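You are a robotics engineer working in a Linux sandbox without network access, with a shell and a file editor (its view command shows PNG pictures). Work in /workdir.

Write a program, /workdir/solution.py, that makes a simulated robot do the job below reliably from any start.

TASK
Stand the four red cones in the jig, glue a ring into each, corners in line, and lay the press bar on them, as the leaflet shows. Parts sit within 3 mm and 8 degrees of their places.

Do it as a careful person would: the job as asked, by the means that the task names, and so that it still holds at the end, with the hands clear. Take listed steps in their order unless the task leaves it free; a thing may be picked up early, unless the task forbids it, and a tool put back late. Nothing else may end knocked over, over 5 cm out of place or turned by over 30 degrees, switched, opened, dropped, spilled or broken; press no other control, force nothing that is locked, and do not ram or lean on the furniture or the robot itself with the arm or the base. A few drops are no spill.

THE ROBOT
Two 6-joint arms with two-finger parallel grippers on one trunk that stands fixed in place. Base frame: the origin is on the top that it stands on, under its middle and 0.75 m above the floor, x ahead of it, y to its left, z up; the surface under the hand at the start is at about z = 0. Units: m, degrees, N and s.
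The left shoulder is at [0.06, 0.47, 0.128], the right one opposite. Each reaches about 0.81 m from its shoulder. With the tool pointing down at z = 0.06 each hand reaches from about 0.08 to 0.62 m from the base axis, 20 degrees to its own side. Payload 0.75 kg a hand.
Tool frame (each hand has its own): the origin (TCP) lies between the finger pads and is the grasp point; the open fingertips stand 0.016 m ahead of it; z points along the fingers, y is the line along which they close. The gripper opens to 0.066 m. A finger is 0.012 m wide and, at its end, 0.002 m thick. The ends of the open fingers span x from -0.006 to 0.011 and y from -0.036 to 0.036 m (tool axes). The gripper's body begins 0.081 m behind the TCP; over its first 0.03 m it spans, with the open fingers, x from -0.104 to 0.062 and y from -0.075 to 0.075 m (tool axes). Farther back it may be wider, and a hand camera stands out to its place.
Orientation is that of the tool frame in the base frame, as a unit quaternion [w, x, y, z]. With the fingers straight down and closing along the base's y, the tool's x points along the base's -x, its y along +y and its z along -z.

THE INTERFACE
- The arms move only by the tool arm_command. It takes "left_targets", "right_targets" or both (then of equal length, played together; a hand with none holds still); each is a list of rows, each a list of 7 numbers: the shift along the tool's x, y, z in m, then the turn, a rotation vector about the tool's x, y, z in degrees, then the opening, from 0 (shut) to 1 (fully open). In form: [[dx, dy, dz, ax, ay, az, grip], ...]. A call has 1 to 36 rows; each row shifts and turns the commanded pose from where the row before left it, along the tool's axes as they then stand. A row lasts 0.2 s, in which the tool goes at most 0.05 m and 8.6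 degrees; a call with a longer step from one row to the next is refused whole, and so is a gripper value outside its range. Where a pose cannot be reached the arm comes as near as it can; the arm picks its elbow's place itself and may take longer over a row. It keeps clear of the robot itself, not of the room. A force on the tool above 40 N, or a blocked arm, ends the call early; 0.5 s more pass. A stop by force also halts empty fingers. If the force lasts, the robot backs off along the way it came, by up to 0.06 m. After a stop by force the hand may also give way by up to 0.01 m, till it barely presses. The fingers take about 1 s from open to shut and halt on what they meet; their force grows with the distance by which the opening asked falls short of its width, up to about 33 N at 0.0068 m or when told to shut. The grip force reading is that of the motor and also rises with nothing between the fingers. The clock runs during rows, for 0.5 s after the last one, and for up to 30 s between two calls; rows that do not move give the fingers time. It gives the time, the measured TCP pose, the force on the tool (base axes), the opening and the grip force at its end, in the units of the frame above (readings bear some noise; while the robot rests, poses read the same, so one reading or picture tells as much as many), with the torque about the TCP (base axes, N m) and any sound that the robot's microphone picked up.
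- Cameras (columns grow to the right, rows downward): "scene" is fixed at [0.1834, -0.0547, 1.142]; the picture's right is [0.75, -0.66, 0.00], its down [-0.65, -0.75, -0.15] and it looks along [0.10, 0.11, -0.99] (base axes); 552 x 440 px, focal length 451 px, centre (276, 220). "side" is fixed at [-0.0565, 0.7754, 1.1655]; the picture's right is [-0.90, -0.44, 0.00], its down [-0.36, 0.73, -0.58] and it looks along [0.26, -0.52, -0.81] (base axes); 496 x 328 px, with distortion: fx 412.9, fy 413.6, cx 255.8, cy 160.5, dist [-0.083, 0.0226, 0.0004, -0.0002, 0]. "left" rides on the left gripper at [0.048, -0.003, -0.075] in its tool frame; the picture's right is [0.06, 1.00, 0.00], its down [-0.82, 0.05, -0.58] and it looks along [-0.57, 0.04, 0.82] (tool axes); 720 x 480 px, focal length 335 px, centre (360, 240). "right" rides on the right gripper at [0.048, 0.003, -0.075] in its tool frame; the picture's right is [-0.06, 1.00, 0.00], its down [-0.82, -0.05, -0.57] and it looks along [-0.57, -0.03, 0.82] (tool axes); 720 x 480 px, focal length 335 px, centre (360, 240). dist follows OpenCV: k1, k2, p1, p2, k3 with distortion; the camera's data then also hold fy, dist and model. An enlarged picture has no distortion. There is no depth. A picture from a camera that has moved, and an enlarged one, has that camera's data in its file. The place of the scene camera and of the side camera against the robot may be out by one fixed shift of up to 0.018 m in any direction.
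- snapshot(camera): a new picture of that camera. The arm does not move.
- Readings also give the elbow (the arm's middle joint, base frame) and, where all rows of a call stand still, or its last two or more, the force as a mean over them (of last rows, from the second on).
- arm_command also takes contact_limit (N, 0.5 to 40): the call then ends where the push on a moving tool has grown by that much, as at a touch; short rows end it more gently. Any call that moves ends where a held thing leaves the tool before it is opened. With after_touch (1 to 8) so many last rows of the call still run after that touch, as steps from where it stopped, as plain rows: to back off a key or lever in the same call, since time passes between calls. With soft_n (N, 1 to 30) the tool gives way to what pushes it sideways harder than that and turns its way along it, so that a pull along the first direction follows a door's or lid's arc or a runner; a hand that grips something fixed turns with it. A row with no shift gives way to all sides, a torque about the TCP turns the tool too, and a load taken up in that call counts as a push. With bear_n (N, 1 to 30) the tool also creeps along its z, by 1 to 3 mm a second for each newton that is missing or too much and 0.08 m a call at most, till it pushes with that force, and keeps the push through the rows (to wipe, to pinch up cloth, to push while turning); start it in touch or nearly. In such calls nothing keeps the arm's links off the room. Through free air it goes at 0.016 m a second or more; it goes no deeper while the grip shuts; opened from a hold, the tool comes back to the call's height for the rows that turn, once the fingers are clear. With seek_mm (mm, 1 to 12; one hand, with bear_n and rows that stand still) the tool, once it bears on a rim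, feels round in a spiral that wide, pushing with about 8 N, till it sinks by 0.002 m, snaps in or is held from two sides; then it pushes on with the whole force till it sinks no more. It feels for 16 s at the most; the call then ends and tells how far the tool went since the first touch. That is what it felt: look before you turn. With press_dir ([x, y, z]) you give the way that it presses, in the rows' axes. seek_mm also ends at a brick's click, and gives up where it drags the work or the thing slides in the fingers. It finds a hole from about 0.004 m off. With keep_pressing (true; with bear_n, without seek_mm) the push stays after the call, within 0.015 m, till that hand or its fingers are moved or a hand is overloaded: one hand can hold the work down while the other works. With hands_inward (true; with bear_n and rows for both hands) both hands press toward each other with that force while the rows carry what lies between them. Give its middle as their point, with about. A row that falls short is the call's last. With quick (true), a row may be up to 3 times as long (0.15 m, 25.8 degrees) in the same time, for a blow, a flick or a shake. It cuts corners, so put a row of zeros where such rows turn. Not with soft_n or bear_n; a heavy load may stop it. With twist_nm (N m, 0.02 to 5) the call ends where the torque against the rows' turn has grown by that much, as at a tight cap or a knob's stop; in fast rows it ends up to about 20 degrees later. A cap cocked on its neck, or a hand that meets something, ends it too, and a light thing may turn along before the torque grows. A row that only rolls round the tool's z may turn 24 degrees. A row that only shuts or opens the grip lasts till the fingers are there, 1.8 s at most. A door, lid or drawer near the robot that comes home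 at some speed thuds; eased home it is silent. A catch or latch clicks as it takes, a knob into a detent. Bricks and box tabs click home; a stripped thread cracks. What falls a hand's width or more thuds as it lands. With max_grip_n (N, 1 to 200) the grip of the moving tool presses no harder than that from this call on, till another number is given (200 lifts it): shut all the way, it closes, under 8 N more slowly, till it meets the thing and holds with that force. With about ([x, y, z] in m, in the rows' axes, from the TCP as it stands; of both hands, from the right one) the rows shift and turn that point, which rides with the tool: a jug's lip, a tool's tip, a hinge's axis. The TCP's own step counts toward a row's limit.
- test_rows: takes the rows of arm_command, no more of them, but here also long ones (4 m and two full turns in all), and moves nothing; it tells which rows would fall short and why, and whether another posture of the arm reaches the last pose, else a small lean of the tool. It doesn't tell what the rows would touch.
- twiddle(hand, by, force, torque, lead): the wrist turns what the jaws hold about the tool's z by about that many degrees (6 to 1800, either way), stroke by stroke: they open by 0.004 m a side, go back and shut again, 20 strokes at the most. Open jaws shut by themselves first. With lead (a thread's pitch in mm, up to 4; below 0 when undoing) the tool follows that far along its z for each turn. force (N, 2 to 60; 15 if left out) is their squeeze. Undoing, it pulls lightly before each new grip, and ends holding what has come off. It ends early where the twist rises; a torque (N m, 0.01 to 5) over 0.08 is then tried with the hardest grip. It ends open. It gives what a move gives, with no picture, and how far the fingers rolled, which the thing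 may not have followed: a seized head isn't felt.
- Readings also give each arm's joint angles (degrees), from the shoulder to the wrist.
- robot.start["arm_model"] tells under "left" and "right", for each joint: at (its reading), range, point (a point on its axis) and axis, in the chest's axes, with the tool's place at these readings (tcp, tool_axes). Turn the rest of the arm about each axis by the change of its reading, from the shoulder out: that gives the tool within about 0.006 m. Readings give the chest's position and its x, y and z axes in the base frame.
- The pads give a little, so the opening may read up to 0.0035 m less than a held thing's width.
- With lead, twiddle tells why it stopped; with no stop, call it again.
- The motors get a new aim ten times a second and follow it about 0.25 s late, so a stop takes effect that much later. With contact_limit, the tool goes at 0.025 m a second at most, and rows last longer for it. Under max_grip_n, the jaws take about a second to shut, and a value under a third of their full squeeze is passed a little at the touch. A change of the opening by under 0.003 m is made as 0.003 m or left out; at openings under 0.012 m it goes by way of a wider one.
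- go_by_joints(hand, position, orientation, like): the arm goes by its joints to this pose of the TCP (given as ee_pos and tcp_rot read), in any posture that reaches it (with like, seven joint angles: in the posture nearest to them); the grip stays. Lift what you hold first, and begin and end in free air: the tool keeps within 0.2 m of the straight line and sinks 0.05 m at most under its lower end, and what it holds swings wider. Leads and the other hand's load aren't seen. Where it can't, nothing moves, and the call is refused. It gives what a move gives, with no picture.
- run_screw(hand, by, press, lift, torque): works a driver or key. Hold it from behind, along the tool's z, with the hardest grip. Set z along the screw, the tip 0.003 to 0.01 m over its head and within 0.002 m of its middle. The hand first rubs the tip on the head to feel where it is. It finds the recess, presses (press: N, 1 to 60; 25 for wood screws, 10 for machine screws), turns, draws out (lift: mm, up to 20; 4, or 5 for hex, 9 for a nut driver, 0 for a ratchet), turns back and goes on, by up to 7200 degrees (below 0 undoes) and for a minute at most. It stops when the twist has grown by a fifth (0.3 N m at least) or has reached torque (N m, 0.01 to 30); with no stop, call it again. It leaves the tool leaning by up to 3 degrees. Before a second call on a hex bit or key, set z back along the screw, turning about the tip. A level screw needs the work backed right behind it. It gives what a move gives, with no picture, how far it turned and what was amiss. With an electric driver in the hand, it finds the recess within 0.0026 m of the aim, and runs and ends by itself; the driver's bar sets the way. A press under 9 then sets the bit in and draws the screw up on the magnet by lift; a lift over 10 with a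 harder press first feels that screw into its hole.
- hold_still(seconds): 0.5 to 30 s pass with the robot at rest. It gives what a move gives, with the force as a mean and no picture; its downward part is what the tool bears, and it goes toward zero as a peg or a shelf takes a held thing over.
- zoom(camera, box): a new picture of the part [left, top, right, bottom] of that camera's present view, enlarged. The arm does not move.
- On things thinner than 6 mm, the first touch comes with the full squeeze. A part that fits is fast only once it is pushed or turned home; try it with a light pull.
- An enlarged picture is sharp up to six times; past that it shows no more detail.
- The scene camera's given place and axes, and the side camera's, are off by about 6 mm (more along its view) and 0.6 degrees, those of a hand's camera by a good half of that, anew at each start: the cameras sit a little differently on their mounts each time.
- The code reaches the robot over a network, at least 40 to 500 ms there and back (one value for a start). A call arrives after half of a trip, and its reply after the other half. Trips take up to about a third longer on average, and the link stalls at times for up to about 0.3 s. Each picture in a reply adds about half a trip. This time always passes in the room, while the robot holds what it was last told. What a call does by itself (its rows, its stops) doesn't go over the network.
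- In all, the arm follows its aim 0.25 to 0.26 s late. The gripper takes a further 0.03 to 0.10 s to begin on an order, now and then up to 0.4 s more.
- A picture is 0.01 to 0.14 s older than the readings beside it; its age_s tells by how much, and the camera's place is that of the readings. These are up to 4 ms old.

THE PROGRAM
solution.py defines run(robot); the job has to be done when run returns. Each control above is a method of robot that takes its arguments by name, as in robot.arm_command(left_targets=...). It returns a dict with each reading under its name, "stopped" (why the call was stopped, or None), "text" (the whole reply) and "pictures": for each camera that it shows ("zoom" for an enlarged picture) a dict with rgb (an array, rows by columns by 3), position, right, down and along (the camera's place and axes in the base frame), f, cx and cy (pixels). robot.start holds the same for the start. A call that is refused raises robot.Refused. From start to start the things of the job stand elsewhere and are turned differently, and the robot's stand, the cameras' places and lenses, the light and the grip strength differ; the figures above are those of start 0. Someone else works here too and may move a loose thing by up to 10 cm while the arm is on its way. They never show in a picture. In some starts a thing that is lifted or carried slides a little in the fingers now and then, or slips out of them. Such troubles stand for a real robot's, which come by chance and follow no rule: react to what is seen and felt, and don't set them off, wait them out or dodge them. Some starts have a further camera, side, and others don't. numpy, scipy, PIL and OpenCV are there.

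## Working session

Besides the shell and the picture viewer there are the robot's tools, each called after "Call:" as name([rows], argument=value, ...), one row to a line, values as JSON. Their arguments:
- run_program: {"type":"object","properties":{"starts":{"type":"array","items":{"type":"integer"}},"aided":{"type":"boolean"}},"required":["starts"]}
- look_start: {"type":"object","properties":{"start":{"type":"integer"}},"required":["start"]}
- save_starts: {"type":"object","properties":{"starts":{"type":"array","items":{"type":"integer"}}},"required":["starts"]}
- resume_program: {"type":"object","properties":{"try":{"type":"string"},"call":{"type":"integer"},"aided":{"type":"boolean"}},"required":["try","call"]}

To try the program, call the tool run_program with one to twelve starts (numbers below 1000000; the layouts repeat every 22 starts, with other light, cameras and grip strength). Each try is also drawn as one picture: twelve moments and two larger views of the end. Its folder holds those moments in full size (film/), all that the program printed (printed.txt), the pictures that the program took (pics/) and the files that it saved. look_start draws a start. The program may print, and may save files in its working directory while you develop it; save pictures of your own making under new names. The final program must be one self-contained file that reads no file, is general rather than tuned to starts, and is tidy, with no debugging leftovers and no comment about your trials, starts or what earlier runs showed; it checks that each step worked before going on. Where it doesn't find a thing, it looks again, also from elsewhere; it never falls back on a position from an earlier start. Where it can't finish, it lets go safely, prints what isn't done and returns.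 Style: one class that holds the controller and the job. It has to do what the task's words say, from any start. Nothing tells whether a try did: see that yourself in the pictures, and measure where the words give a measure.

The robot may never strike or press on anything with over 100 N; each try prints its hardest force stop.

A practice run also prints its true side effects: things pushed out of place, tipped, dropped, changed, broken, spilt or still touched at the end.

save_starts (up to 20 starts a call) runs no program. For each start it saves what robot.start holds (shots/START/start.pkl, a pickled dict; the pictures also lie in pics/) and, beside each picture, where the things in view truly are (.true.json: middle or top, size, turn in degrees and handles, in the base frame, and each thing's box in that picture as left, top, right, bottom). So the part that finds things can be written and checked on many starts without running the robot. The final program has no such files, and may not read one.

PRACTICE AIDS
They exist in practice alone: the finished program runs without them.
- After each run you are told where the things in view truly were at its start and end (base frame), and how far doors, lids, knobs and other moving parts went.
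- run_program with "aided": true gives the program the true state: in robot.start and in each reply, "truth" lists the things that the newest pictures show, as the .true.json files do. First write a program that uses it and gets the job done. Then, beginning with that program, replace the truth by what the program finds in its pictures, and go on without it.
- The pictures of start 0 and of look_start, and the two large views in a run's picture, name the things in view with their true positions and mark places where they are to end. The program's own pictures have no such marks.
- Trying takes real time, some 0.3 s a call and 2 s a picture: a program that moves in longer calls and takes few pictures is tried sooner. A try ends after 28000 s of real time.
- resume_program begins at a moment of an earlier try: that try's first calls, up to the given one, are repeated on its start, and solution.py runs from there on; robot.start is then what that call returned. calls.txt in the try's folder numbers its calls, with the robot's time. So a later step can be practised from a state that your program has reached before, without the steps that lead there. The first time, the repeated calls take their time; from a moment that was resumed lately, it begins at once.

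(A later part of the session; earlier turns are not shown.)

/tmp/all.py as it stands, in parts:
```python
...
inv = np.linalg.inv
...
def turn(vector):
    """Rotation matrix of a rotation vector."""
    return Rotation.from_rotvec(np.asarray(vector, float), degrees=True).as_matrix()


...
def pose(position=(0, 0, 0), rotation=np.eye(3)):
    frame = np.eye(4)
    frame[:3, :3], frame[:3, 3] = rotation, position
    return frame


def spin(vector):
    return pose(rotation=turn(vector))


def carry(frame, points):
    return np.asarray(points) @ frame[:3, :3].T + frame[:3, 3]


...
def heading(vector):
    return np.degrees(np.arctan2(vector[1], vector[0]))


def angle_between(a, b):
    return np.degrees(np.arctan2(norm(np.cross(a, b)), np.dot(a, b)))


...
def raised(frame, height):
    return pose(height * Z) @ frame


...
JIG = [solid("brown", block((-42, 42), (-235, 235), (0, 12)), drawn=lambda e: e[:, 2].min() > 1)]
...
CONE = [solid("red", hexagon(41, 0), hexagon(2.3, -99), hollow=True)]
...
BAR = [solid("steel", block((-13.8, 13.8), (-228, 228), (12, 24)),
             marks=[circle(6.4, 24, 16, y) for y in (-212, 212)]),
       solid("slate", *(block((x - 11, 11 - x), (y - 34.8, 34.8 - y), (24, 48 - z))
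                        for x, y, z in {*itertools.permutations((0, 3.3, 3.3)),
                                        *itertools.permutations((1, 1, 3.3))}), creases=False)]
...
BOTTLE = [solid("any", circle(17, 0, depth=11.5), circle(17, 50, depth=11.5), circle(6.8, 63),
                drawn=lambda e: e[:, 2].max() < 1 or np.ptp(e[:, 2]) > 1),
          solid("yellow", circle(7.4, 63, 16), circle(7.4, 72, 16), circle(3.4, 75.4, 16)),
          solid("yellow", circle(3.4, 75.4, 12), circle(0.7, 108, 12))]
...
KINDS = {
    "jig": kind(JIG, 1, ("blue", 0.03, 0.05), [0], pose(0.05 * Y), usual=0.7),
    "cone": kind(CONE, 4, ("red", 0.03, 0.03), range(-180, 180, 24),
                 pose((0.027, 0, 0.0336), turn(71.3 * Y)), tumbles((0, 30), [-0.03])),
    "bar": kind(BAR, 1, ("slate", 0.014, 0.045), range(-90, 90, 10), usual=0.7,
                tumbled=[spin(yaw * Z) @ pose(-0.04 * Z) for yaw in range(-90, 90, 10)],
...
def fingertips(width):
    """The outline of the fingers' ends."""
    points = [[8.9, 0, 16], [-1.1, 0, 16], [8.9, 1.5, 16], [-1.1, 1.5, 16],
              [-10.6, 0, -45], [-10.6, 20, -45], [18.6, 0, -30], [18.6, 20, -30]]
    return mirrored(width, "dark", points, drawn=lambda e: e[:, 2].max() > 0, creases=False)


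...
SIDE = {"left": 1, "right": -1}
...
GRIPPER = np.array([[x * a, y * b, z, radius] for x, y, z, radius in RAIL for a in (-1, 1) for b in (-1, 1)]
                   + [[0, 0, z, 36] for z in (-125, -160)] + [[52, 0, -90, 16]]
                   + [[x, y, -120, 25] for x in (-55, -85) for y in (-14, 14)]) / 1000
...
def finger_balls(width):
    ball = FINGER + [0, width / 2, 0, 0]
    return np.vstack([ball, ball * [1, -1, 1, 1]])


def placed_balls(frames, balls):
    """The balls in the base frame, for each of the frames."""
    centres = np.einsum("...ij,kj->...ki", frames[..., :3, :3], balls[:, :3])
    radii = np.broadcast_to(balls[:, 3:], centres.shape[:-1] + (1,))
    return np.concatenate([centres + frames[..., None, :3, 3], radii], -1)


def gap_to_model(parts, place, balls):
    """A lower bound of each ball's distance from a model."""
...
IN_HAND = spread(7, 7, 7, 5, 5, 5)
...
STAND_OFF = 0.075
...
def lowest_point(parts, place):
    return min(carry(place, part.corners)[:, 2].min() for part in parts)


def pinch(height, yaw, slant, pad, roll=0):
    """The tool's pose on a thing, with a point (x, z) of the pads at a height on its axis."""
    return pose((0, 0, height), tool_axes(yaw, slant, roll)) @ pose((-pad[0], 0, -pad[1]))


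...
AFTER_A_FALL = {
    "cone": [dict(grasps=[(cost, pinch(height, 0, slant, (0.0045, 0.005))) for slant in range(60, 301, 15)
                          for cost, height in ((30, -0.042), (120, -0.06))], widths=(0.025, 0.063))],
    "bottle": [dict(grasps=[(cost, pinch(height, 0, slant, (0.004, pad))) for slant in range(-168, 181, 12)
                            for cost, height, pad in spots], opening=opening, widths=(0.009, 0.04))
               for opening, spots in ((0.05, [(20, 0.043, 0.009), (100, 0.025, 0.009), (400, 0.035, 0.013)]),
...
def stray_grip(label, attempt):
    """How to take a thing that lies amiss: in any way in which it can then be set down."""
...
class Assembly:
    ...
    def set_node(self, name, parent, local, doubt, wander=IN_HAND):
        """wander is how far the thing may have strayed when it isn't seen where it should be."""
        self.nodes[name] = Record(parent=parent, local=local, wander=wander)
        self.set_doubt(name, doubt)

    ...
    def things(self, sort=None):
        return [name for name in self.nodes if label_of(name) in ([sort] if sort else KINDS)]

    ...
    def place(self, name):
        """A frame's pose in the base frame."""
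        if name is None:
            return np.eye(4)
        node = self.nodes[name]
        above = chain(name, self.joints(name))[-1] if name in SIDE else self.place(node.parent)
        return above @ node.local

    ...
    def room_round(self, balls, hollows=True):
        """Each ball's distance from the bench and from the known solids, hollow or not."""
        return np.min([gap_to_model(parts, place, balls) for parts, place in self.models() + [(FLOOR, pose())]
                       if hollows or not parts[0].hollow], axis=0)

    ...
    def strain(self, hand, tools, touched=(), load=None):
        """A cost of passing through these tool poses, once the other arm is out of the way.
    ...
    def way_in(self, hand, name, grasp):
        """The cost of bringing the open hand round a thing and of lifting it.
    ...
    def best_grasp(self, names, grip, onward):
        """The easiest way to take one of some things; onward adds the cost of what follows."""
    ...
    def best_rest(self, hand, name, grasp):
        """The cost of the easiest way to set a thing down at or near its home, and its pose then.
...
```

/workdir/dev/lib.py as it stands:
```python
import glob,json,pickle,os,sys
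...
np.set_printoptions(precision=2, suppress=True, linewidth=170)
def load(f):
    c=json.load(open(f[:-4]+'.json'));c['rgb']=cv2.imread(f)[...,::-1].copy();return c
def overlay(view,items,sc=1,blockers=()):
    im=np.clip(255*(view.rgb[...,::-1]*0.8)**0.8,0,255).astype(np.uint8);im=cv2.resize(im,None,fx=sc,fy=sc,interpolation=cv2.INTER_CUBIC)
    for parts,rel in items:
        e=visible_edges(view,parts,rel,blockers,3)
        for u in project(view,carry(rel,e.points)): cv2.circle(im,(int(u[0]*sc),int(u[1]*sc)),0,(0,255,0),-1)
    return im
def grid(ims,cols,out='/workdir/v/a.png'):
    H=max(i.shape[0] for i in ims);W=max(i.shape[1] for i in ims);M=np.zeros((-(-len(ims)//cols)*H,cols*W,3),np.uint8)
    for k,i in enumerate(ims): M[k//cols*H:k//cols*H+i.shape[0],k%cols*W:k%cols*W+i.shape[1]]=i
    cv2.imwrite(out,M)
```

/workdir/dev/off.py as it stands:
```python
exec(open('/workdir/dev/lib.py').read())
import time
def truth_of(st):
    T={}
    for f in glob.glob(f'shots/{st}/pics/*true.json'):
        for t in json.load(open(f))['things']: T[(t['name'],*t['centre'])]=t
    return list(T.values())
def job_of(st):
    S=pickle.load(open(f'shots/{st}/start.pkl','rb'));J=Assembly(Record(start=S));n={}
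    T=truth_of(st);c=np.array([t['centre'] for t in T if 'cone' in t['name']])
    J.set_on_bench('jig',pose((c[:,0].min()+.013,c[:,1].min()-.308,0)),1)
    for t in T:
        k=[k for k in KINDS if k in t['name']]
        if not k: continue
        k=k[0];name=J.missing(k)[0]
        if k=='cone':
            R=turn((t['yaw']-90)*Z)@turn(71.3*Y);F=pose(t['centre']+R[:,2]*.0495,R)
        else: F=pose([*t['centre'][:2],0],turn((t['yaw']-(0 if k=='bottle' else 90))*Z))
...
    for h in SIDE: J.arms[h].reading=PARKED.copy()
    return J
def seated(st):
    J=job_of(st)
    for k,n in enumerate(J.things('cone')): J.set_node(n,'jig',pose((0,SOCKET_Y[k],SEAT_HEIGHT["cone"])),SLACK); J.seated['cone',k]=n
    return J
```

```bash
cd /workdir; ./lg 043_start6 200 | sed -n '/^\[59 80s\] grasp/,/^\[68 106s\] FORGET/p'; ls runs/043_start6/o06[0-9]*
```

```text
[59 80s] grasp left cone 1 [170.74 -242.95 33.46] head -106 slant 34 on thing 105 at -48 tips 8 cpu 1.7
[59 80s] route 30 gap 38 cpu 0.0
[60 92s] r q [-0. -22. 82. 1. 112. -1.] dq [-43.7 -34.3 -14. -27.1 10.3 -42.4] e [-0.38 -0.21 -0.42 1.18 0.36 -0.76] flip [0 -1 0 -1 0 0] mm [-1.8 2.3 2.8] w 66.0
[60 92s] route 78 gap 24 cpu 0.0
[61 97s] l q [-75. 47. 51. -19. 55. -139.] dq [-75. 67.5 -29.8 -19.3 -57.1 -139.] e [-2.83 2.41 -5.2 3.09 1.98 -1.46] flip [-1 1 -1 0 -1 -1] mm [-21.9 -14.6 2.2] w 66.0
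[62 97s] fit left jig sh 0.83 n 131 odd 2 d [-0.3 -0.3 -0.3 1. -1.1 2.4] local 
[62 97s] fit left cone 1 sh 0.80 n 186 odd 4 d [-0.1 0.2 0.2 1.4 -0. -0.8] local truth err [5.14 -1.78 -0.49] yaw 13.0 tilt 71 
[63 100s] l q [-74. 52. 48. -21. 53. -139.] dq [1.3 4.6 -1.2 -2. -3.4 0.2] e [0.05 0.54 -1. 0.15 0.82 0.04] flip [1 0 0 0 0 1] mm [0.5 -0.5 -0.8] w 66.0
[64 100s] fit left cone 1 sh 0.76 n 201 odd 1 d [-0.1 -0. 0.1 -0.5 -0.2 -0.2] local truth err [5.1 -1.63 -0.47] yaw 13.0 tilt 71 
[65 103s] l q [-75. 58. 41. -20. 53. -141.] dq [-1. 5.7 -6. 0.6 -0.5 -1.6] e [0.06 0.47 -1.05 0.17 0.42 -0.46] flip [-1 0 0 1 0 -1] mm [1.3 -1.6 0.8] w 66.0
[66 104s] l q [-75. 58. 42. -21. 52. -140.] dq [-0.1 -0.4 1. -0.2 -0.4 0.4] e [0.07 0.41 0.1 -0.18 -0.68 0.37] flip [0 -1 1 -1 0 1] mm [1.1 -0.8 -4.3] w 65.8
[67 104s] fit left cone 1 sh 0.87 n 299 odd 366 d [0. -0. -0. 0. 0. -0.] local truth err [5.1 -1.63 -0.47] yaw 13.0 tilt 71 REFUSED
[67 104s] MISS left camera cone 1
[68 106s] l q [-73. 43. 59. -22. 52. -138.] dq [2.2 -14.3 14.3 -1.2 1. 2.4] e [-0.09 -0.65 2.04 -0.18 -0.92 -0.01] flip [1 0 0 0 1 0] mm [-2. 4.3 -5.2] w 66.0
[68 106s] FORGET cone 1
runs/043_start6/o062_left.jpg
runs/043_start6/o064_left.jpg
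runs/043_start6/o067_left.jpg
```

View /workdir/runs/043_start6/o067_left.jpg

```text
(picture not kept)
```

View /workdir/runs/043_start6/o064_left.jpg

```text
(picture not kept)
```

```bash
cd /workdir; for s in 0 9 10 2 8; do echo "=== $s"; ./lg 043_start$s 170 | grep -E "DROP|LANDED|FOUND|FORGET|grasp|TROUBLE|STOP|RESULT" | tail -14; done; grep -h LANDED runs/043*/log.txt runs/042*/log.txt | grep ring | grep -c ' 180,'; grep -h LANDED runs/043*/log.txt runs/042*/log.txt | grep -c ring
```

```text
=== 0
[173 320s] DROP bottle [316.96 69.09 257.88] tilt 143
[173 320s] FORGET bottle
[173 320s] !! TROUBLE the bottle slipped out of the fingers
[176 327s] LANDED bottle []
[182 333s] FOUND bottle [348.06 129.04 12.34] on jig [63.77 160.01 11.84] tilt 89 head 93 rest False
[184 355s] !! TROUBLE neither hand has a way to take the bottle
[189 367s] grasp left bottle [351.19 75.4 11.57] head -94 slant 41 on thing 48 at 73 tips 2 cpu 0.7
[191 371s] !! TROUBLE neither hand has a way to take the bottle
[196 382s] !! TROUBLE neither hand has a way to take the bottle
[200 390s] !! TROUBLE neither hand has a way to take the bottle
[204 397s] !! TROUBLE neither hand has a way to take the bottle
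[208 405s] !! TROUBLE neither hand has a way to take the bottle
[212 412s] !! TROUBLE neither hand has a way to take the bottle
[214 415s] RESULT bottle STUCK steps 6 87s []
=== 9
[225 409s] DROP bottle [346.03 -198.6 183.96] tilt 93
[225 409s] FORGET bottle
[225 409s] !! TROUBLE the bottle slipped out of the fingers
[228 415s] LANDED bottle [([294.0, -220.0, 10.0], 91, 19.0)]
[236 421s] FOUND bottle [294.48 -215.51 12.25] on jig [60.04 -137.93 12.52] tilt 92 head 108 rest False
[238 444s] !! TROUBLE neither hand has a way to take the bottle
[245 454s] !! TROUBLE neither hand has a way to take the bottle
[251 461s] grasp right bottle [311.55 -267.61 16.47] head 137 slant 32 on thing 120 at 25 tips 0 cpu 2.2
[253 467s] !! TROUBLE neither hand has a way to take the bottle
[259 480s] !! TROUBLE neither hand has a way to take the bottle
[264 487s] !! TROUBLE neither hand has a way to take the bottle
[269 495s] !! TROUBLE neither hand has a way to take the bottle
[274 502s] !! TROUBLE neither hand has a way to take the bottle
[277 505s] RESULT bottle STUCK steps 6 90s [([294.0, -220.0, 10.0], 91, 19.0)]
=== 10
[200 345s] grasp right bottle [410.49 -343.63 -0.] head 72 slant 68 on thing 68 at 48 tips 34 cpu 5.6
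[213 374s] DROP bottle [345.18 -53.24 235.05] tilt 128
[213 374s] FORGET bottle
[213 374s] !! TROUBLE the bottle slipped out of the fingers
[216 382s] LANDED bottle []
[227 389s] FOUND bottle [317.48 -35.68 31.96] on jig [28.66 -5.14 31.79] tilt 68 head 151 rest False
[229 420s] !! TROUBLE neither hand has a way to take the bottle
[238 435s] !! TROUBLE neither hand has a way to take the bottle
[245 445s] !! TROUBLE neither hand has a way to take the bottle
[252 456s] !! TROUBLE neither hand has a way to take the bottle
[259 466s] !! TROUBLE neither hand has a way to take the bottle
[266 477s] !! TROUBLE neither hand has a way to take the bottle
[273 486s] !! TROUBLE neither hand has a way to take the bottle
[279 492s] RESULT bottle STUCK steps 6 110s []
=== 2
[410 760s] grasp right bar [406.6 -22.41 0.07] head 90 slant 16 on thing 16 at 47 tips 29 cpu 0.1
[423 778s] DROP bar [290.04 -24.72 195.09] tilt 4
[423 778s] FORGET bar
[423 778s] !! TROUBLE the bar slipped out of the fingers
[426 783s] LANDED bar [([419.0, -27.0, 19.0], 112, 110.0)]
[436 797s] FOUND bar [397.74 -42.03 65.02] on jig [113.85 -12.26 64.64] tilt 119 head 18 rest False
[437 812s] !! TROUBLE neither hand has a way to take the bar
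[441 817s] !! TROUBLE neither hand has a way to take the bar
[444 820s] !! TROUBLE neither hand has a way to take the bar
[447 823s] !! TROUBLE neither hand has a way to take the bar
[450 827s] !! TROUBLE neither hand has a way to take the bar
[453 830s] !! TROUBLE neither hand has a way to take the bar
[456 833s] !! TROUBLE neither hand has a way to take the bar
[459 836s] RESULT bar STUCK steps 6 54s [([419.0, -27.0, 19.0], 112, 110.0)]
=== 8
[426 743s] FORGET bar
[426 743s] !! TROUBLE the bar slipped out of the fingers
[429 748s] LANDED bar [([379.0, -24.0, 19.0], 112, -85.0)]
[584 1079s] grasp left bar [380.77 -6.87 0.04] head -85 slant 16 on thing 16 at 47 tips 29 cpu 0.2
[586 1082s] FORGET bar
[652 1252s] !! TROUBLE found no bar to take
[965 1918s] grasp right bar [382.6 -207.69 -0.] head 95 slant 0 on thing 0 at 46 tips 30 cpu 0.2
[968 1931s] FORGET bar
[998 1997s] FOUND bar [359.2 89.73 22.56] on jig [80.76 122.81 22.89] tilt 94 head -175 rest False
[998 1997s] !! TROUBLE neither hand has a way to take the bar
[1003 2009s] !! TROUBLE neither hand has a way to take the bar
[1008 2013s] !! TROUBLE neither hand has a way to take the bar
[1013 2017s] FORGET bar
[1013 2017s] RESULT bar STUCK steps 6 1268s [([379.0, -24.0, 19.0], 112, -85.0)]
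4
47
```

```bash
cd /workdir; cat sweep.py; cat lib.py; cat dev/ed.py; cat dry.py
```

```text
def sub(f,a,b,n=1):
    f=f if '/' in f else [x for x in __import__('glob').glob('/workdir/src/*.py') if x.split('/')[-1][0]==f][0]
    s=open(f).read(); assert s.count(a)>=1,(f,a); open(f,'w').write(s.replace(a,b) if n==0 else s.replace(a,b,n))
def cut(f,a,b,new):
    """replace from the start of a up to (not including) b"""
    f=f if '/' in f else [x for x in __import__('glob').glob('/workdir/src/*.py') if x.split('/')[-1][0]==f][0]
    s=open(f).read(); i=s.index(a); j=s.index(b,i+len(a)) if b else len(s); open(f,'w').write(s[:i]+new+s[j:])cat: sweep.py: No such file or directory
cat: lib.py: No such file or directory
cat: dry.py: No such file or directory
```

```bash
cd /workdir/dev; ls; cat sweep.py; cat lib.py; cat dry.py
```

```text
ages.py
an4.py
an5.py
an6.py
base0.py
cal.pkl
chk.py
col.py
det.py
drop.py
dry.py
e1.py
e2.py
e3.py
e4.py
e5.py
ed.py
fit2.py
fitbar.py
fitbar2.py
fitbottle.py
fitcone.py
fitfinger.py
fitjig0.py
fitjig1.py
fitring.py
fitring2.py
harness.py
j0.pkl
j1.pkl
lib.py
lift.py
mont.py
mount.py
off.py
old_g_job.py
plan1.py
plan2.py
plan3.py
plan4.py
plan5.py
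plan6.py
plan7.py
prof.py
rail.py
rect.py
routes.py
samples.py
shape.py
slides.py
starts.py
sweep.py
t1.py
tum.py
tumb.py
v0.py
window.py
x1.py
x10.py
x11.py
x12.py
x13.py
x13_main.py
x2.py
x3.py
x4.py
x5.py
x6.py
x7.py
x8.py
x9.py
x_play.py
exec(open('/workdir/dev/off.py').read())
label, mode, N, seed = sys.argv[1], sys.argv[2], int(sys.argv[3]), int(sys.argv[4]); rng = np.random.default_rng(seed); grips = [stray_grip(label, k) for k in range(len(AFTER_A_FALL[label]))]; print([len(g.grasps) for g in grips], 'styles')
ok = 0
for k in range(N):
    st = int(rng.integers(40)); J = job_of(st) if label == 'cone' else seated(st); name = J.things(label)[0] if label != 'cone' else 'cone 4'
    if label == 'cone':
        for j, n in enumerate(J.things('cone')[:int(rng.integers(4))]): J.set_node(n, 'jig', pose((0, SOCKET_Y[j], SEAT_HEIGHT["cone"])), SLACK); J.seated['cone', j] = n
    if label == 'ring':
        for n in J.things('ring')[1:][:int(rng.integers(4))]: del J.nodes[n]
    home = J.place(name); del J.nodes[name]; jig = J.place('jig')[:3, 3]
    while True:
        end = jig + [-.07, rng.choice(SOCKET_Y), 0]; mid = jig + [-.03, .28 * np.sign(home[1, 3]), 0]; u = rng.random()
        p = (home[:3, 3] * (1 - 2 * u) + mid * 2 * u if u < .5 else mid * (2 - 2 * u) + end * (2 * u - 1)) + rng.normal(0, .04, 3); yaw = rng.uniform(-180, 180)
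        R = dict(lie=turn(90 * X), up=np.eye(3), down=turn(180 * X), rest=KINDS[label].rest[:3, :3])[mode]
        F = pose(p, turn(yaw * Z) @ R) @ pose(-np.array(dict(bottle=(0, 0, .04), ring=(0, 0, 0), cone=(0, 0, -.03))[label])); F = raised(F, -lowest_point(KINDS[label].parts, F))
        if J.room_round(placed_balls(raised(F, .003), KINDS[label].balls)).min() > 0: break
    J.set_node(name, None, F, IN_HAND); t = time.process_time()
    for grip in grips:
      for a in J.arms.values(): a.opening = a.width = grip.opening
      try:
        h, n, g = J.best_grasp([name], grip, lambda *w: J.best_rest(*w)[0]); c, p = J.best_rest(h, n, g); T = F @ g; ok += 1; L = J.place('jig') @ p
        r = f"{h} slant {angle_between(T[:3,2],-Z):.0f} on thing {angle_between(g[:3,2],-Z):.0f} z {g[2,3]*1e3:.0f} tips {lowest_point(fingertips(grip.opening),T)*1e3:.0f} in {J.way_in(h,n,g):.0f} rest {c:.0f} shift {norm((L-home)[:2,3])*1e3:.0f} askew {angle_between(L[:3,2],levelled(label,L)[:3,2]):.0f} to {heading(L[:, 2]):.0f} drop {lowest_point(KINDS[label].parts,L)*1e3:.0f}"; break
      except RuntimeError as e: r = 'NONE'
    print(st, (F[:2, 3] * 1e3).round(), 'jig', ((F[:3, 3] - jig)[:2] * 1e3).round(), f'head {heading(F[:, 2]):.0f}', r, f'cpu {time.process_time() - t:.1f}', flush=True)
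print(ok, 'of', N)
import glob,json,pickle,os,sys
_src=''.join(open(f).read() for f in sorted(glob.glob('/workdir/'+os.environ.get('SRC','src')+'/*.py')));open('/tmp/all.py','w').write(_src);exec(compile(_src,'/tmp/all.py','exec'))
np.set_printoptions(precision=2, suppress=True, linewidth=170)
def load(f):
    c=json.load(open(f[:-4]+'.json'));c['rgb']=cv2.imread(f)[...,::-1].copy();return c
def overlay(view,items,sc=1,blockers=()):
    im=np.clip(255*(view.rgb[...,::-1]*0.8)**0.8,0,255).astype(np.uint8);im=cv2.resize(im,None,fx=sc,fy=sc,interpolation=cv2.INTER_CUBIC)
    for parts,rel in items:
        e=visible_edges(view,parts,rel,blockers,3)
        for u in project(view,carry(rel,e.points)): cv2.circle(im,(int(u[0]*sc),int(u[1]*sc)),0,(0,255,0),-1)
    return im
def grid(ims,cols,out='/workdir/v/a.png'):
    H=max(i.shape[0] for i in ims);W=max(i.shape[1] for i in ims);M=np.zeros((-(-len(ims)//cols)*H,cols*W,3),np.uint8)
    for k,i in enumerate(ims): M[k//cols*H:k//cols*H+i.shape[0],k%cols*W:k%cols*W+i.shape[1]]=i
    cv2.imwrite(out,M)
exec(open('/workdir/dev/off.py').read())
PLAY[:] = 0
class Fake:
    class Refused(Exception): pass
    def __init__(s, trip): s.t = 0; s.trip = trip; s.cpu = time.process_time(); s.calls = 0
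    def tick(s, dt):
        now = time.process_time(); s.t += dt + now - s.cpu; s.cpu = now; s.calls += 1
    def reply(s):
        r = dict(time_s=s.t, stopped=None, text='')
        for h, a in s.J.arms.items():
            T = a.commanded_tool; x, y, z, w = Rotation.from_matrix(T[:3, :3]).as_quat()
            q = solve_arm(h, T)
            r.update({h + '_tcp_rot': [w, x, y, z], h + '_ee_pos': T[:3, 3], h + '_joint angles': np.insert(q * joint_signs(h), 2, 0), h + '_gripper_width': s.width[h]})
        return r
    def arm_command(s, left_targets=None, right_targets=None, **kw):
        h, rows = ('left', left_targets) if left_targets else ('right', right_targets)
        g = rows[-1][6]; w = g * .066 if g else {15: .055, 19: .021, 12: .057, 200: .0218}[kw.get('max_grip_n', s.force)]
        s.force = kw.get('max_grip_n', s.force)
        s.tick(.2 * len(rows) + .5 + s.trip + (1.0 if abs(w - s.width[h]) > .003 else 0)); s.width[h] = w
        return s.reply()
    def hold_still(s, seconds): s.tick(seconds + s.trip); return s.reply()
class Dry(Assembly):
    def sees(s, hand, name, *others): s.robot.tick(1.5 * s.robot.trip + .25); return True
    def look_closely(s, *a): s.robot.tick(1.5 * s.robot.trip + .25)
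    def glue_on(s, k): s.robot.tick(1.5 * s.robot.trip + .25); return 999
    def survey(s): s.robot.tick(2)
    def check_fresh(s, socket, needed):
        if not needed: s.ages.append(round(s.clock - s.fresh_until[socket] + OPEN_TIME))
    def route(s, hand, start, goal):
        t = time.process_time(); p = super().route(hand, start, goal); t = time.process_time() - t
        L = s.load_of(hand); T = chain(hand, p)[-1][:, :3, 3]; a, b = T[0], T[-1]; d = (b - a)[:2]
        k = np.clip((T - a)[:, :2] @ d / (d @ d + 1e-9), 0, 1)
        s.routes.append(Record(load=label_of(L[0]) if L else 'empty', rows=len(paced(hand, p, 1.2)), cpu=t, gap=s.gaps(hand, p, load=L).min() * 1e3, top=T[:, 2].max() * 1e3,
                               over=((abs(carry(inv(s.place('jig')), T[1:])[:, :2] - [.07, 0]) < [.12, .24]).all(1) * norm(np.diff(T, axis=0), axis=1)).sum() * 1e3, length=norm(np.diff(T, axis=0), axis=1).sum() * 1e3, side=norm((T - a)[:, :2] - k[:, None] * d, axis=1).max() * 1e3))
        if s.cases is not None: s.cases.append((pickle.dumps({k: v for k, v in s.__dict__.items() if k not in ('robot', 'cases', 'routes')}), hand, start, goal))
        return p
def dry(st, trip=.15, cases=None):
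    J = job_of(st); J.__class__ = Dry; R = J.robot = Fake(trip); R.J = J; R.force = 15; R.width = {h: .066 for h in SIDE}
    J.calibrated = True; J.ages = []; J.routes = []; J.cases = cases
    for h, a in J.arms.items(): a.reading = PARKED.copy(); a.tool = chain(h, PARKED)[-1]; J.restart_command(h)
    return J
def stats(routes):
    for k in ('empty', 'cone', 'bottle', 'ring', 'bar'):
        r = [x for x in routes if x.load == k]
        if r: print(f'  {k:6s} n {len(r):3d}', ' '.join(f"{f} {np.mean([getattr(x, f) for x in r]):.{f == 'cpu':d}f}/{(min if f == 'gap' else max)(getattr(x, f) for x in r):.{f == 'cpu':d}f}" for f in ('rows', 'cpu', 'gap', 'top', 'side', 'over', 'length')))
if __name__ == '__main__' and sys.argv[0].endswith('dry.py'):
    allr, cases = [], []
    for st in map(int, sys.argv[3:]):
        J = dry(st, float(sys.argv[2]), cases); t = time.process_time(); J.work(); allr += J.routes
        print(st, f'time {J.clock:.0f} calls {J.robot.calls} cpu {time.process_time() - t:.0f} ages', J.ages, flush=True)
    stats(allr); pickle.dump(cases, open(sys.argv[1], 'wb'))
```

```bash
cd /workdir/dev; cat off.py; cat > gap.py <<'EOF'
exec(open('/workdir/dev/off.py').read())
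N, seed = int(sys.argv[1]), int(sys.argv[2]); rng = np.random.default_rng(seed); label = name = 'bottle'
grips = [stray_grip(label, k) for k in range(len(AFTER_A_FALL[label]))]; print([len(g.grasps) for g in grips], 'styles')
ok = 0
for k in range(N):
    st = int(rng.integers(40)); J = seated(st); home = J.place(name); del J.nodes[name]; jig = J.place('jig')
    side = rng.choice([1, 1, -1])
    while True:
        yaw = rng.choice([0, 180]) + rng.normal(0, 12)
        F = pose([side * rng.uniform(.055, .075), rng.uniform(-.23, .2), 0], turn(yaw * Z) @ turn(90 * X)) @ pose((0, 0, -.04)); F = jig @ F; F = raised(F, -lowest_point(BOTTLE, F))
        if J.room_round(placed_balls(raised(F, .003), KINDS[label].balls)).min() > -.001: break
    J.set_node(name, None, F, IN_HAND); t = time.process_time(); out = []
    for grip in grips:
      for a in J.arms.values(): a.opening = a.width = grip.opening
      try:
        h, n, g = J.best_grasp([name], grip, lambda *w: J.best_rest(*w)[0]); c, p = J.best_rest(h, n, g); T = F @ g; L = J.place('jig') @ p
        out.append(f"{h[0]} sl {angle_between(T[:3,2],-Z):.0f}/{angle_between(g[:3,2],-Z):.0f} z {g[2,3]*1e3:.0f} in {J.way_in(h,n,g):.0f} rest {c:.0f} up {angle_between(L[:3,2],Z):.0f}")
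      except RuntimeError as e: out.append('NONE')
    ok += any(o != 'NONE' for o in out)
    print(st, 'jig', (carry(inv(jig) @ F, [0, 0, .04])[:2] * 1e3).round(), f'head {heading((inv(jig) @ F)[:, 2]):.0f}', ' | '.join(out), f'cpu {time.process_time() - t:.1f}', flush=True)
print(ok, 'of', N)
EOF
export OMP_NUM_THREADS=1; (python3 gap.py 14 1 > /tmp/g1.txt & python3 gap.py 14 2 > /tmp/g2.txt; wait); cat /tmp/g1.txt /tmp/g2.txt
```

```text
exec(open('/workdir/dev/lib.py').read())
import time
def truth_of(st):
    T={}
    for f in glob.glob(f'shots/{st}/pics/*true.json'):
        for t in json.load(open(f))['things']: T[(t['name'],*t['centre'])]=t
    return list(T.values())
def job_of(st):
    S=pickle.load(open(f'shots/{st}/start.pkl','rb'));J=Assembly(Record(start=S));n={}
    T=truth_of(st);c=np.array([t['centre'] for t in T if 'cone' in t['name']])
    J.set_on_bench('jig',pose((c[:,0].min()+.013,c[:,1].min()-.308,0)),1)
    for t in T:
        k=[k for k in KINDS if k in t['name']]
        if not k: continue
        k=k[0];name=J.missing(k)[0]
        if k=='cone':
            R=turn((t['yaw']-90)*Z)@turn(71.3*Y);F=pose(t['centre']+R[:,2]*.0495,R)
        else: F=pose([*t['centre'][:2],0],turn((t['yaw']-(0 if k=='bottle' else 90))*Z))
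        J.set_on_bench(name,F,1); J.homes[name]=J.seen_from("jig",name)
    for h in SIDE: J.arms[h].reading=PARKED.copy()
    return J
def seated(st):
    J=job_of(st)
    for k,n in enumerate(J.things('cone')): J.set_node(n,'jig',pose((0,SOCKET_Y[k],SEAT_HEIGHT["cone"])),SLACK); J.seated['cone',k]=n
    return J
[72, 24] styles
[72, 24] stylesTraceback (most recent call last):
  File "/workdir/dev/gap.py", line 6, in <module>
    st = int(rng.integers(40)); J = seated(st); home = J.place(name); del J.nodes[name]; jig = J.place('jig')
                                    ~~~~~~^^^^
  File "<string>", line 23, in seated
  File "<string>", line 9, in job_of
FileNotFoundError: [Errno 2] No such file or directory: 'shots/18/start.pkl'
Traceback (most recent call last):
  File "/workdir/dev/gap.py", line 6, in <module>
    st = int(rng.integers(40)); J = seated(st); home = J.place(name); del J.nodes[name]; jig = J.place('jig')
                                    ~~~~~~^^^^
  File "<string>", line 23, in seated
  File "<string>", line 9, in job_of
FileNotFoundError: [Errno 2] No such file or directory: 'shots/33/start.pkl'
```

```bash
cd /workdir; export OMP_NUM_THREADS=1; (python3 dev/gap.py 14 1 > /tmp/g1.txt & python3 dev/gap.py 14 2 > /tmp/g2.txt; wait); cat /tmp/g1.txt /tmp/g2.txt
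```

```text
[72, 24] styles
18 jig [ 74. -96.] head 94 NONE | NONE cpu 1.8
38 jig [-63.   6.] head -96 NONE | NONE cpu 1.7
3 jig [  64. -172.] head 84 NONE | NONE cpu 1.7
15 jig [  70. -109.] head 87 NONE | NONE cpu 1.7
8 jig [74. 82.] head -78 NONE | NONE cpu 1.7
11 jig [74. -8.] head 93 NONE | NONE cpu 1.7
11 jig [71. 34.] head -103 NONE | NONE cpu 1.6
30 jig [ -64. -203.] head -96 NONE | r sl 42/48 z 73 in 141 rest 289 up 0 cpu 1.8
1 jig [  67. -118.] head 75 NONE | NONE cpu 1.5
13 jig [ -70. -166.] head 91 NONE | NONE cpu 1.6
20 jig [  71. -148.] head 101 NONE | NONE cpu 1.8
22 jig [-72. 140.] head -79 l sl 30/120 z 24 in 326 rest 7583 up 90 | NONE cpu 2.0
7 jig [ -60. -227.] head 75 r sl 6/96 z 28 in 188 rest 1369 up 90 | NONE cpu 3.3
33 jig [  61. -137.] head -103 NONE | NONE cpu 1.7
3 of 14
[72, 24] styles
33 jig [57. 28.] head -95 NONE | NONE cpu 1.7
11 jig [ -56. -112.] head 86 NONE | NONE cpu 1.7
8 jig [64. 58.] head -94 NONE | NONE cpu 1.7
22 jig [-74.  64.] head -91 NONE | NONE cpu 1.7
15 jig [ 65. 153.] head -80 NONE | NONE cpu 1.7
7 jig [-73. -28.] head 78 NONE | NONE cpu 1.6
22 jig [-59. 150.] head 72 NONE | NONE cpu 1.7
4 jig [ 68. -55.] head 99 NONE | NONE cpu 1.6
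23 jig [ 64. 154.] head 76 NONE | l sl 42/48 z 79 in 99 rest 5804 up 0 cpu 2.8
23 jig [65. 68.] head 81 NONE | NONE cpu 1.7
25 jig [  57. -213.] head 106 NONE | NONE cpu 1.6
20 jig [67. 99.] head -78 NONE | NONE cpu 1.7
15 jig [ -58. -152.] head -99 NONE | NONE cpu 1.6
31 jig [  72. -187.] head -91 NONE | r sl 42/48 z 79 in 162 rest 88 up 0 cpu 1.8
2 of 14
```

```bash
cd /workdir; cat > dev/gap2.py <<'EOF'
exec(open('/workdir/dev/off.py').read())
N, seed = int(sys.argv[1]), int(sys.argv[2]); rng = np.random.default_rng(seed); label = name = 'bottle'
V = [(.024, .069, .011), (.024, .069, .013), (.022, .069, .0135), (.042, .045, .012), (.042, .03, .014), (.016, .08, .0135)]
cnt = np.zeros(len(V)); anyok = 0
for k in range(N):
    st = int(rng.integers(40)); J = seated(st); home = J.place(name); del J.nodes[name]; jig = J.place('jig')
    side = rng.choice([1, 1, -1])
    while True:
        yaw = rng.choice([0, 180]) + rng.normal(0, 12)
        F = pose([side * rng.uniform(.055, .075), rng.uniform(-.23, .2), 0], turn(yaw * Z) @ turn(90 * X)) @ pose((0, 0, -.04)); F = jig @ F; F = raised(F, -lowest_point(BOTTLE, F))
        if J.room_round(placed_balls(raised(F, .003), KINDS[label].balls)).min() > -.001: break
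    J.set_node(name, None, F, IN_HAND); out = []
    for j, (opening, height, pad) in enumerate(V):
        for a in J.arms.values(): a.opening = a.width = opening
        best = (np.inf, '')
        for hand, slant, yaw in itertools.product(SIDE, range(-168, 181, 12), np.arange(0, 360, 7.5)):
            g = spin(yaw * Z) @ pinch(height, 0, slant, (.004, pad)); T = F @ g
            if T[2, 2] > -.2: continue
            tip = lowest_point(fingertips(opening), T)
            if tip < .0005: continue
            c = J.strain(hand, [T @ pose(-STAND_OFF * Z), T, raised(T, .03)], (name, 'bench'))
            if c < np.inf:
                gap = min(gap_to_model(p, pl, placed_balls(T, np.vstack([GRIPPER, finger_balls(opening)]))).min() for p, pl in [(JIG, jig), (BAR, J.place('bar'))] + [(CONE, J.place(n)) for n in J.things('cone')])
                best = min(best, (c, f'{hand[0]} {slant} ln{np.degrees(np.arcsin(abs(T[2,1]))):.0f} c{c:.0f} g{gap*1e3:.0f} t{tip*1e3:.0f}'))
        out.append(best[1] or 'NONE'); cnt[j] += bool(best[1])
    anyok += any(o != 'NONE' for o in out[:-1])
    print(st, 'jig', (carry(inv(jig) @ F, [0, 0, .04])[:2] * 1e3).round(), f'head {heading((inv(jig) @ F)[:, 2]):.0f}', ' | '.join(out), flush=True)
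print(cnt, anyok, 'of', N)
EOF
export OMP_NUM_THREADS=1; (python3 dev/gap2.py 14 1 > /tmp/g1.txt & python3 dev/gap2.py 14 2 > /tmp/g2.txt; wait); cat /tmp/g1.txt /tmp/g2.txt
```

```text
18 jig [ 74. -96.] head 94 r 108 ln23 c219 g6 t1 | r -96 ln30 c147 g5 t2 | r -96 ln30 c136 g6 t3 | r 96 ln15 c419 g1 t1 | r -84 ln15 c378 g3 t3 | r -96 ln30 c111 g9 t4
38 jig [-63.   6.] head -96 l 96 ln23 c218 g0 t1 | r -72 ln30 c109 g10 t1 | r 72 ln37 c41 g12 t1 | NONE | l 96 ln23 c216 g2 t1 | r -72 ln38 c21 g16 t3
3 jig [  64. -172.] head 84 NONE | NONE | NONE | NONE | NONE | NONE
15 jig [  70. -109.] head 87 r -96 ln22 c251 g5 t1 | r 96 ln30 c190 g1 t2 | r 96 ln30 c178 g2 t3 | r -84 ln15 c483 g0 t1 | r -84 ln15 c417 g0 t3 | r -96 ln38 c137 g2 t3
8 jig [74. 82.] head -78 l 96 ln22 c205 g4 t1 | l 108 ln30 c139 g3 t1 | l 120 ln30 c126 g7 t1 | l 108 ln15 c366 g1 t1 | l 96 ln22 c246 g7 t1 | l 120 ln30 c115 g6 t3
11 jig [74. -8.] head 93 NONE | NONE | NONE | NONE | NONE | l -48 ln15 c388 g3 t4
11 jig [71. 34.] head -103 NONE | NONE | r -84 ln15 c493 g0 t5 | NONE | NONE | NONE
30 jig [ -64. -203.] head -96 r -84 ln22 c58 g9 t1 | r -84 ln38 c41 g12 t1 | r -96 ln45 c33 g14 t1 | r -84 ln15 c199 g1 t1 | r -84 ln22 c154 g6 t1 | r -84 ln38 c18 g17 t3
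1 jig [  67. -118.] head 75 r -96 ln15 c410 g1 t3 | r 84 ln23 c237 g1 t3 | r 84 ln23 c223 g1 t4 | r -84 ln15 c511 g1 t1 | NONE | r -84 ln22 c192 g3 t5
13 jig [ -70. -166.] head 91 r 84 ln22 c181 g0 t1 | r 96 ln38 c32 g15 t1 | r 84 ln45 c16 g17 t1 | r 132 ln7 c352 g0 t2 | r 132 ln0 c324 g1 t7 | r -84 ln45 c8 g20 t3
20 jig [  71. -148.] head 101 r -132 ln8 c349 g1 t3 | r -132 ln8 c319 g3 t4 | r -132 ln8 c302 g3 t5 | NONE | r -132 ln8 c270 g1 t4 | r 108 ln30 c232 g2 t3
22 jig [-72. 140.] head -79 l 108 ln23 c207 g0 t1 | l 96 ln37 c46 g11 t1 | l -96 ln45 c36 g13 t1 | l 144 ln0 c261 g3 t5 | l 144 ln8 c163 g3 t3 | l -108 ln38 c34 g13 t3
7 jig [ -60. -227.] head 75 NONE | r 96 ln38 c115 g5 t1 | r 96 ln45 c89 g6 t1 | r 96 ln15 c220 g1 t1 | r -96 ln22 c94 g6 t1 | r -96 ln45 c110 g4 t3
33 jig [  61. -137.] head -103 NONE | r -84 ln23 c408 g1 t3 | r -84 ln23 c392 g2 t4 | NONE | NONE | r -84 ln23 c393 g0 t5
[ 9. 11. 12.  8.  9. 12.] 12 of 14
33 jig [57. 28.] head -95 NONE | r -84 ln23 c473 g1 t3 | r -84 ln23 c452 g2 t4 | NONE | NONE | r -84 ln23 c400 g0 t5
11 jig [ -56. -112.] head 86 NONE | r 96 ln38 c144 g5 t1 | r 96 ln45 c88 g6 t1 | NONE | r 96 ln22 c219 g2 t1 | r 96 ln45 c109 g4 t3
8 jig [64. 58.] head -94 r -72 ln22 c403 g3 t1 | l 132 ln22 c333 g4 t1 | l 132 ln30 c289 g6 t1 | NONE | l 96 ln22 c280 g2 t1 | l -120 ln30 c296 g3 t3
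22 jig [-74.  64.] head -91 l 84 ln23 c116 g4 t1 | r -72 ln30 c29 g16 t1 | l -108 ln38 c7 g20 t1 | r 60 ln7 c440 g0 t3 | l 84 ln23 c166 g4 t1 | r 72 ln37 c2 g23 t3
15 jig [ 65. 153.] head -80 l 84 ln22 c214 g5 t1 | l 84 ln30 c157 g6 t2 | l 84 ln30 c145 g6 t3 | NONE | l 144 ln15 c207 g1 t1 | l 84 ln30 c112 g7 t4
7 jig [-73. -28.] head 78 r 108 ln22 c200 g2 t1 | r -108 ln30 c134 g11 t1 | r -120 ln30 c118 g12 t1 | l -72 ln15 c340 g1 t1 | r -96 ln22 c159 g8 t1 | l 60 ln45 c124 g12 t1
22 jig [-59. 150.] head 72 NONE | l -84 ln37 c154 g5 t1 | l -84 ln45 c89 g6 t1 | NONE | l -84 ln23 c213 g2 t1 | l 84 ln45 c110 g4 t3
4 jig [ 68. -55.] head 99 l -72 ln22 c397 g5 t1 | r -96 ln22 c334 g1 t3 | r -96 ln22 c309 g1 t4 | NONE | r 108 ln15 c445 g0 t2 | r 132 ln30 c288 g1 t2
23 jig [ 64. 154.] head 76 l 60 ln7 c54 g12 t3 | l 60 ln7 c52 g12 t5 | l 60 ln7 c42 g13 t5 | l -72 ln15 c348 g0 t1 | l -48 ln15 c264 g2 t1 | l 60 ln7 c15 g18 t6
23 jig [65. 68.] head 81 l -72 ln22 c252 g2 t1 | l 72 ln30 c203 g3 t1 | l 60 ln30 c148 g5 t1 | NONE | r 96 ln23 c362 g0 t1 | l -60 ln30 c109 g6 t3
25 jig [  57. -213.] head 106 NONE | r -96 ln22 c385 g1 t3 | r -96 ln22 c365 g1 t4 | NONE | NONE | r -96 ln22 c395 g0 t5
20 jig [67. 99.] head -78 NONE | NONE | NONE | NONE | NONE | NONE
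15 jig [ -58. -152.] head -99 r -72 ln22 c245 g5 t1 | r 72 ln30 c211 g7 t1 | r 72 ln37 c196 g9 t1 | NONE | NONE | r -60 ln38 c63 g13 t2
31 jig [  72. -187.] head -91 r -60 ln8 c64 g10 t3 | r -48 ln23 c53 g13 t1 | r -48 ln30 c45 g15 t1 | r -48 ln0 c146 g2 t5 | r -48 ln0 c167 g3 t7 | r 60 ln30 c18 g17 t3
[ 9. 13. 13.  4. 10. 13.] 13 of 14
```

```bash
cd /workdir; for s in 0 1 2 3 4 5 6 7 8 9 10 11; do ./lg 043_start$s 170 | grep -E "grasp .* bottle.* at (6|7|8)[0-9] " | sed "s/^/$s /"; done; ./lg 043_start0 220 | sed -n '/^\[189 367s\] grasp/,/^\[191 371s\] !!/p'
```

```text
0 [189 367s] grasp left bottle [351.19 75.4 11.57] head -94 slant 41 on thing 48 at 73 tips 2 cpu 0.7
2 [288 527s] grasp right bottle [392.15 -102.12 35.32] head 113 slant 73 on thing 84 at 74 tips 8 cpu 1.3
2 [290 532s] grasp right bottle [392.6 -104.87 19.77] head 151 slant 41 on thing 108 at 62 tips 3 cpu 1.7
2 [292 544s] grasp right bottle [383.36 -89.62 10.96] head 167 slant 37 on thing 108 at 62 tips 3 cpu 1.3
2 [327 625s] grasp right bottle [416.37 -307.45 13.23] head 119 slant 43 on thing 48 at 79 tips -1 cpu 0.6
2 [335 637s] grasp right bottle [416.39 -308.21 9.56] head 130 slant 39 on thing 48 at 79 tips 6 cpu 0.6
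5 [194 418s] grasp right bottle [371.53 -165.48 5.99] head 122 slant 29 on thing 72 at 76 tips -6 cpu 1.0
5 [196 424s] grasp right bottle [371.56 -165.27 5.63] head 122 slant 29 on thing 72 at 69 tips -6 cpu 0.8
7 [206 360s] grasp right bottle [305.61 -289.15 12.51] head 1 slant 31 on thing 60 at 71 tips 4 cpu 0.8
7 [213 372s] grasp right bottle [305.91 -288.99 12.71] head -2 slant 42 on thing 48 at 73 tips 5 cpu 0.8
8 [394 689s] grasp right bottle [251.18 -351.2 15.07] head 84 slant 33 on thing 60 at 71 tips 3 cpu 0.4
9 [194 350s] grasp right bottle [298.8 -327.05 15.] head 179 slant 12 on thing 84 at 74 tips 1 cpu 0.7
10 [180 308s] grasp right bottle [410.61 -325.14 15.71] head 84 slant 46 on thing 48 at 79 tips 2 cpu 0.9
[189 367s] grasp left bottle [351.19 75.4 11.57] head -94 slant 41 on thing 48 at 73 tips 2 cpu 0.7
[189 367s] route 54 gap 38 cpu 0.0
[190 371s] l q [-25. 8. 121. -54. 50. 95.] dq [-25.7 30.3 39.9 -54.1 -62.4 95.7] e [-0.49 0.34 0.18 0.78 0.23 -0.21] flip [-1 1 1 -1 -1 1] mm [-4.8 -0.5 -4.3] w 29.6
[191 371s] fit left jig sh 0.90 n 205 odd 1 d [0.2 -0.3 -0.1 -0.2 0.8 -1.7] local 
[191 371s] fit left bottle sh 0.88 n 74 odd 2 d [-2.2 0.6 0.1 -0.8 -3.5 -0.3] local truth err [1.19 0. 1.35] yaw 3.0 tilt 91 
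[191 371s] !! TROUBLE neither hand has a way to take the bottle
```

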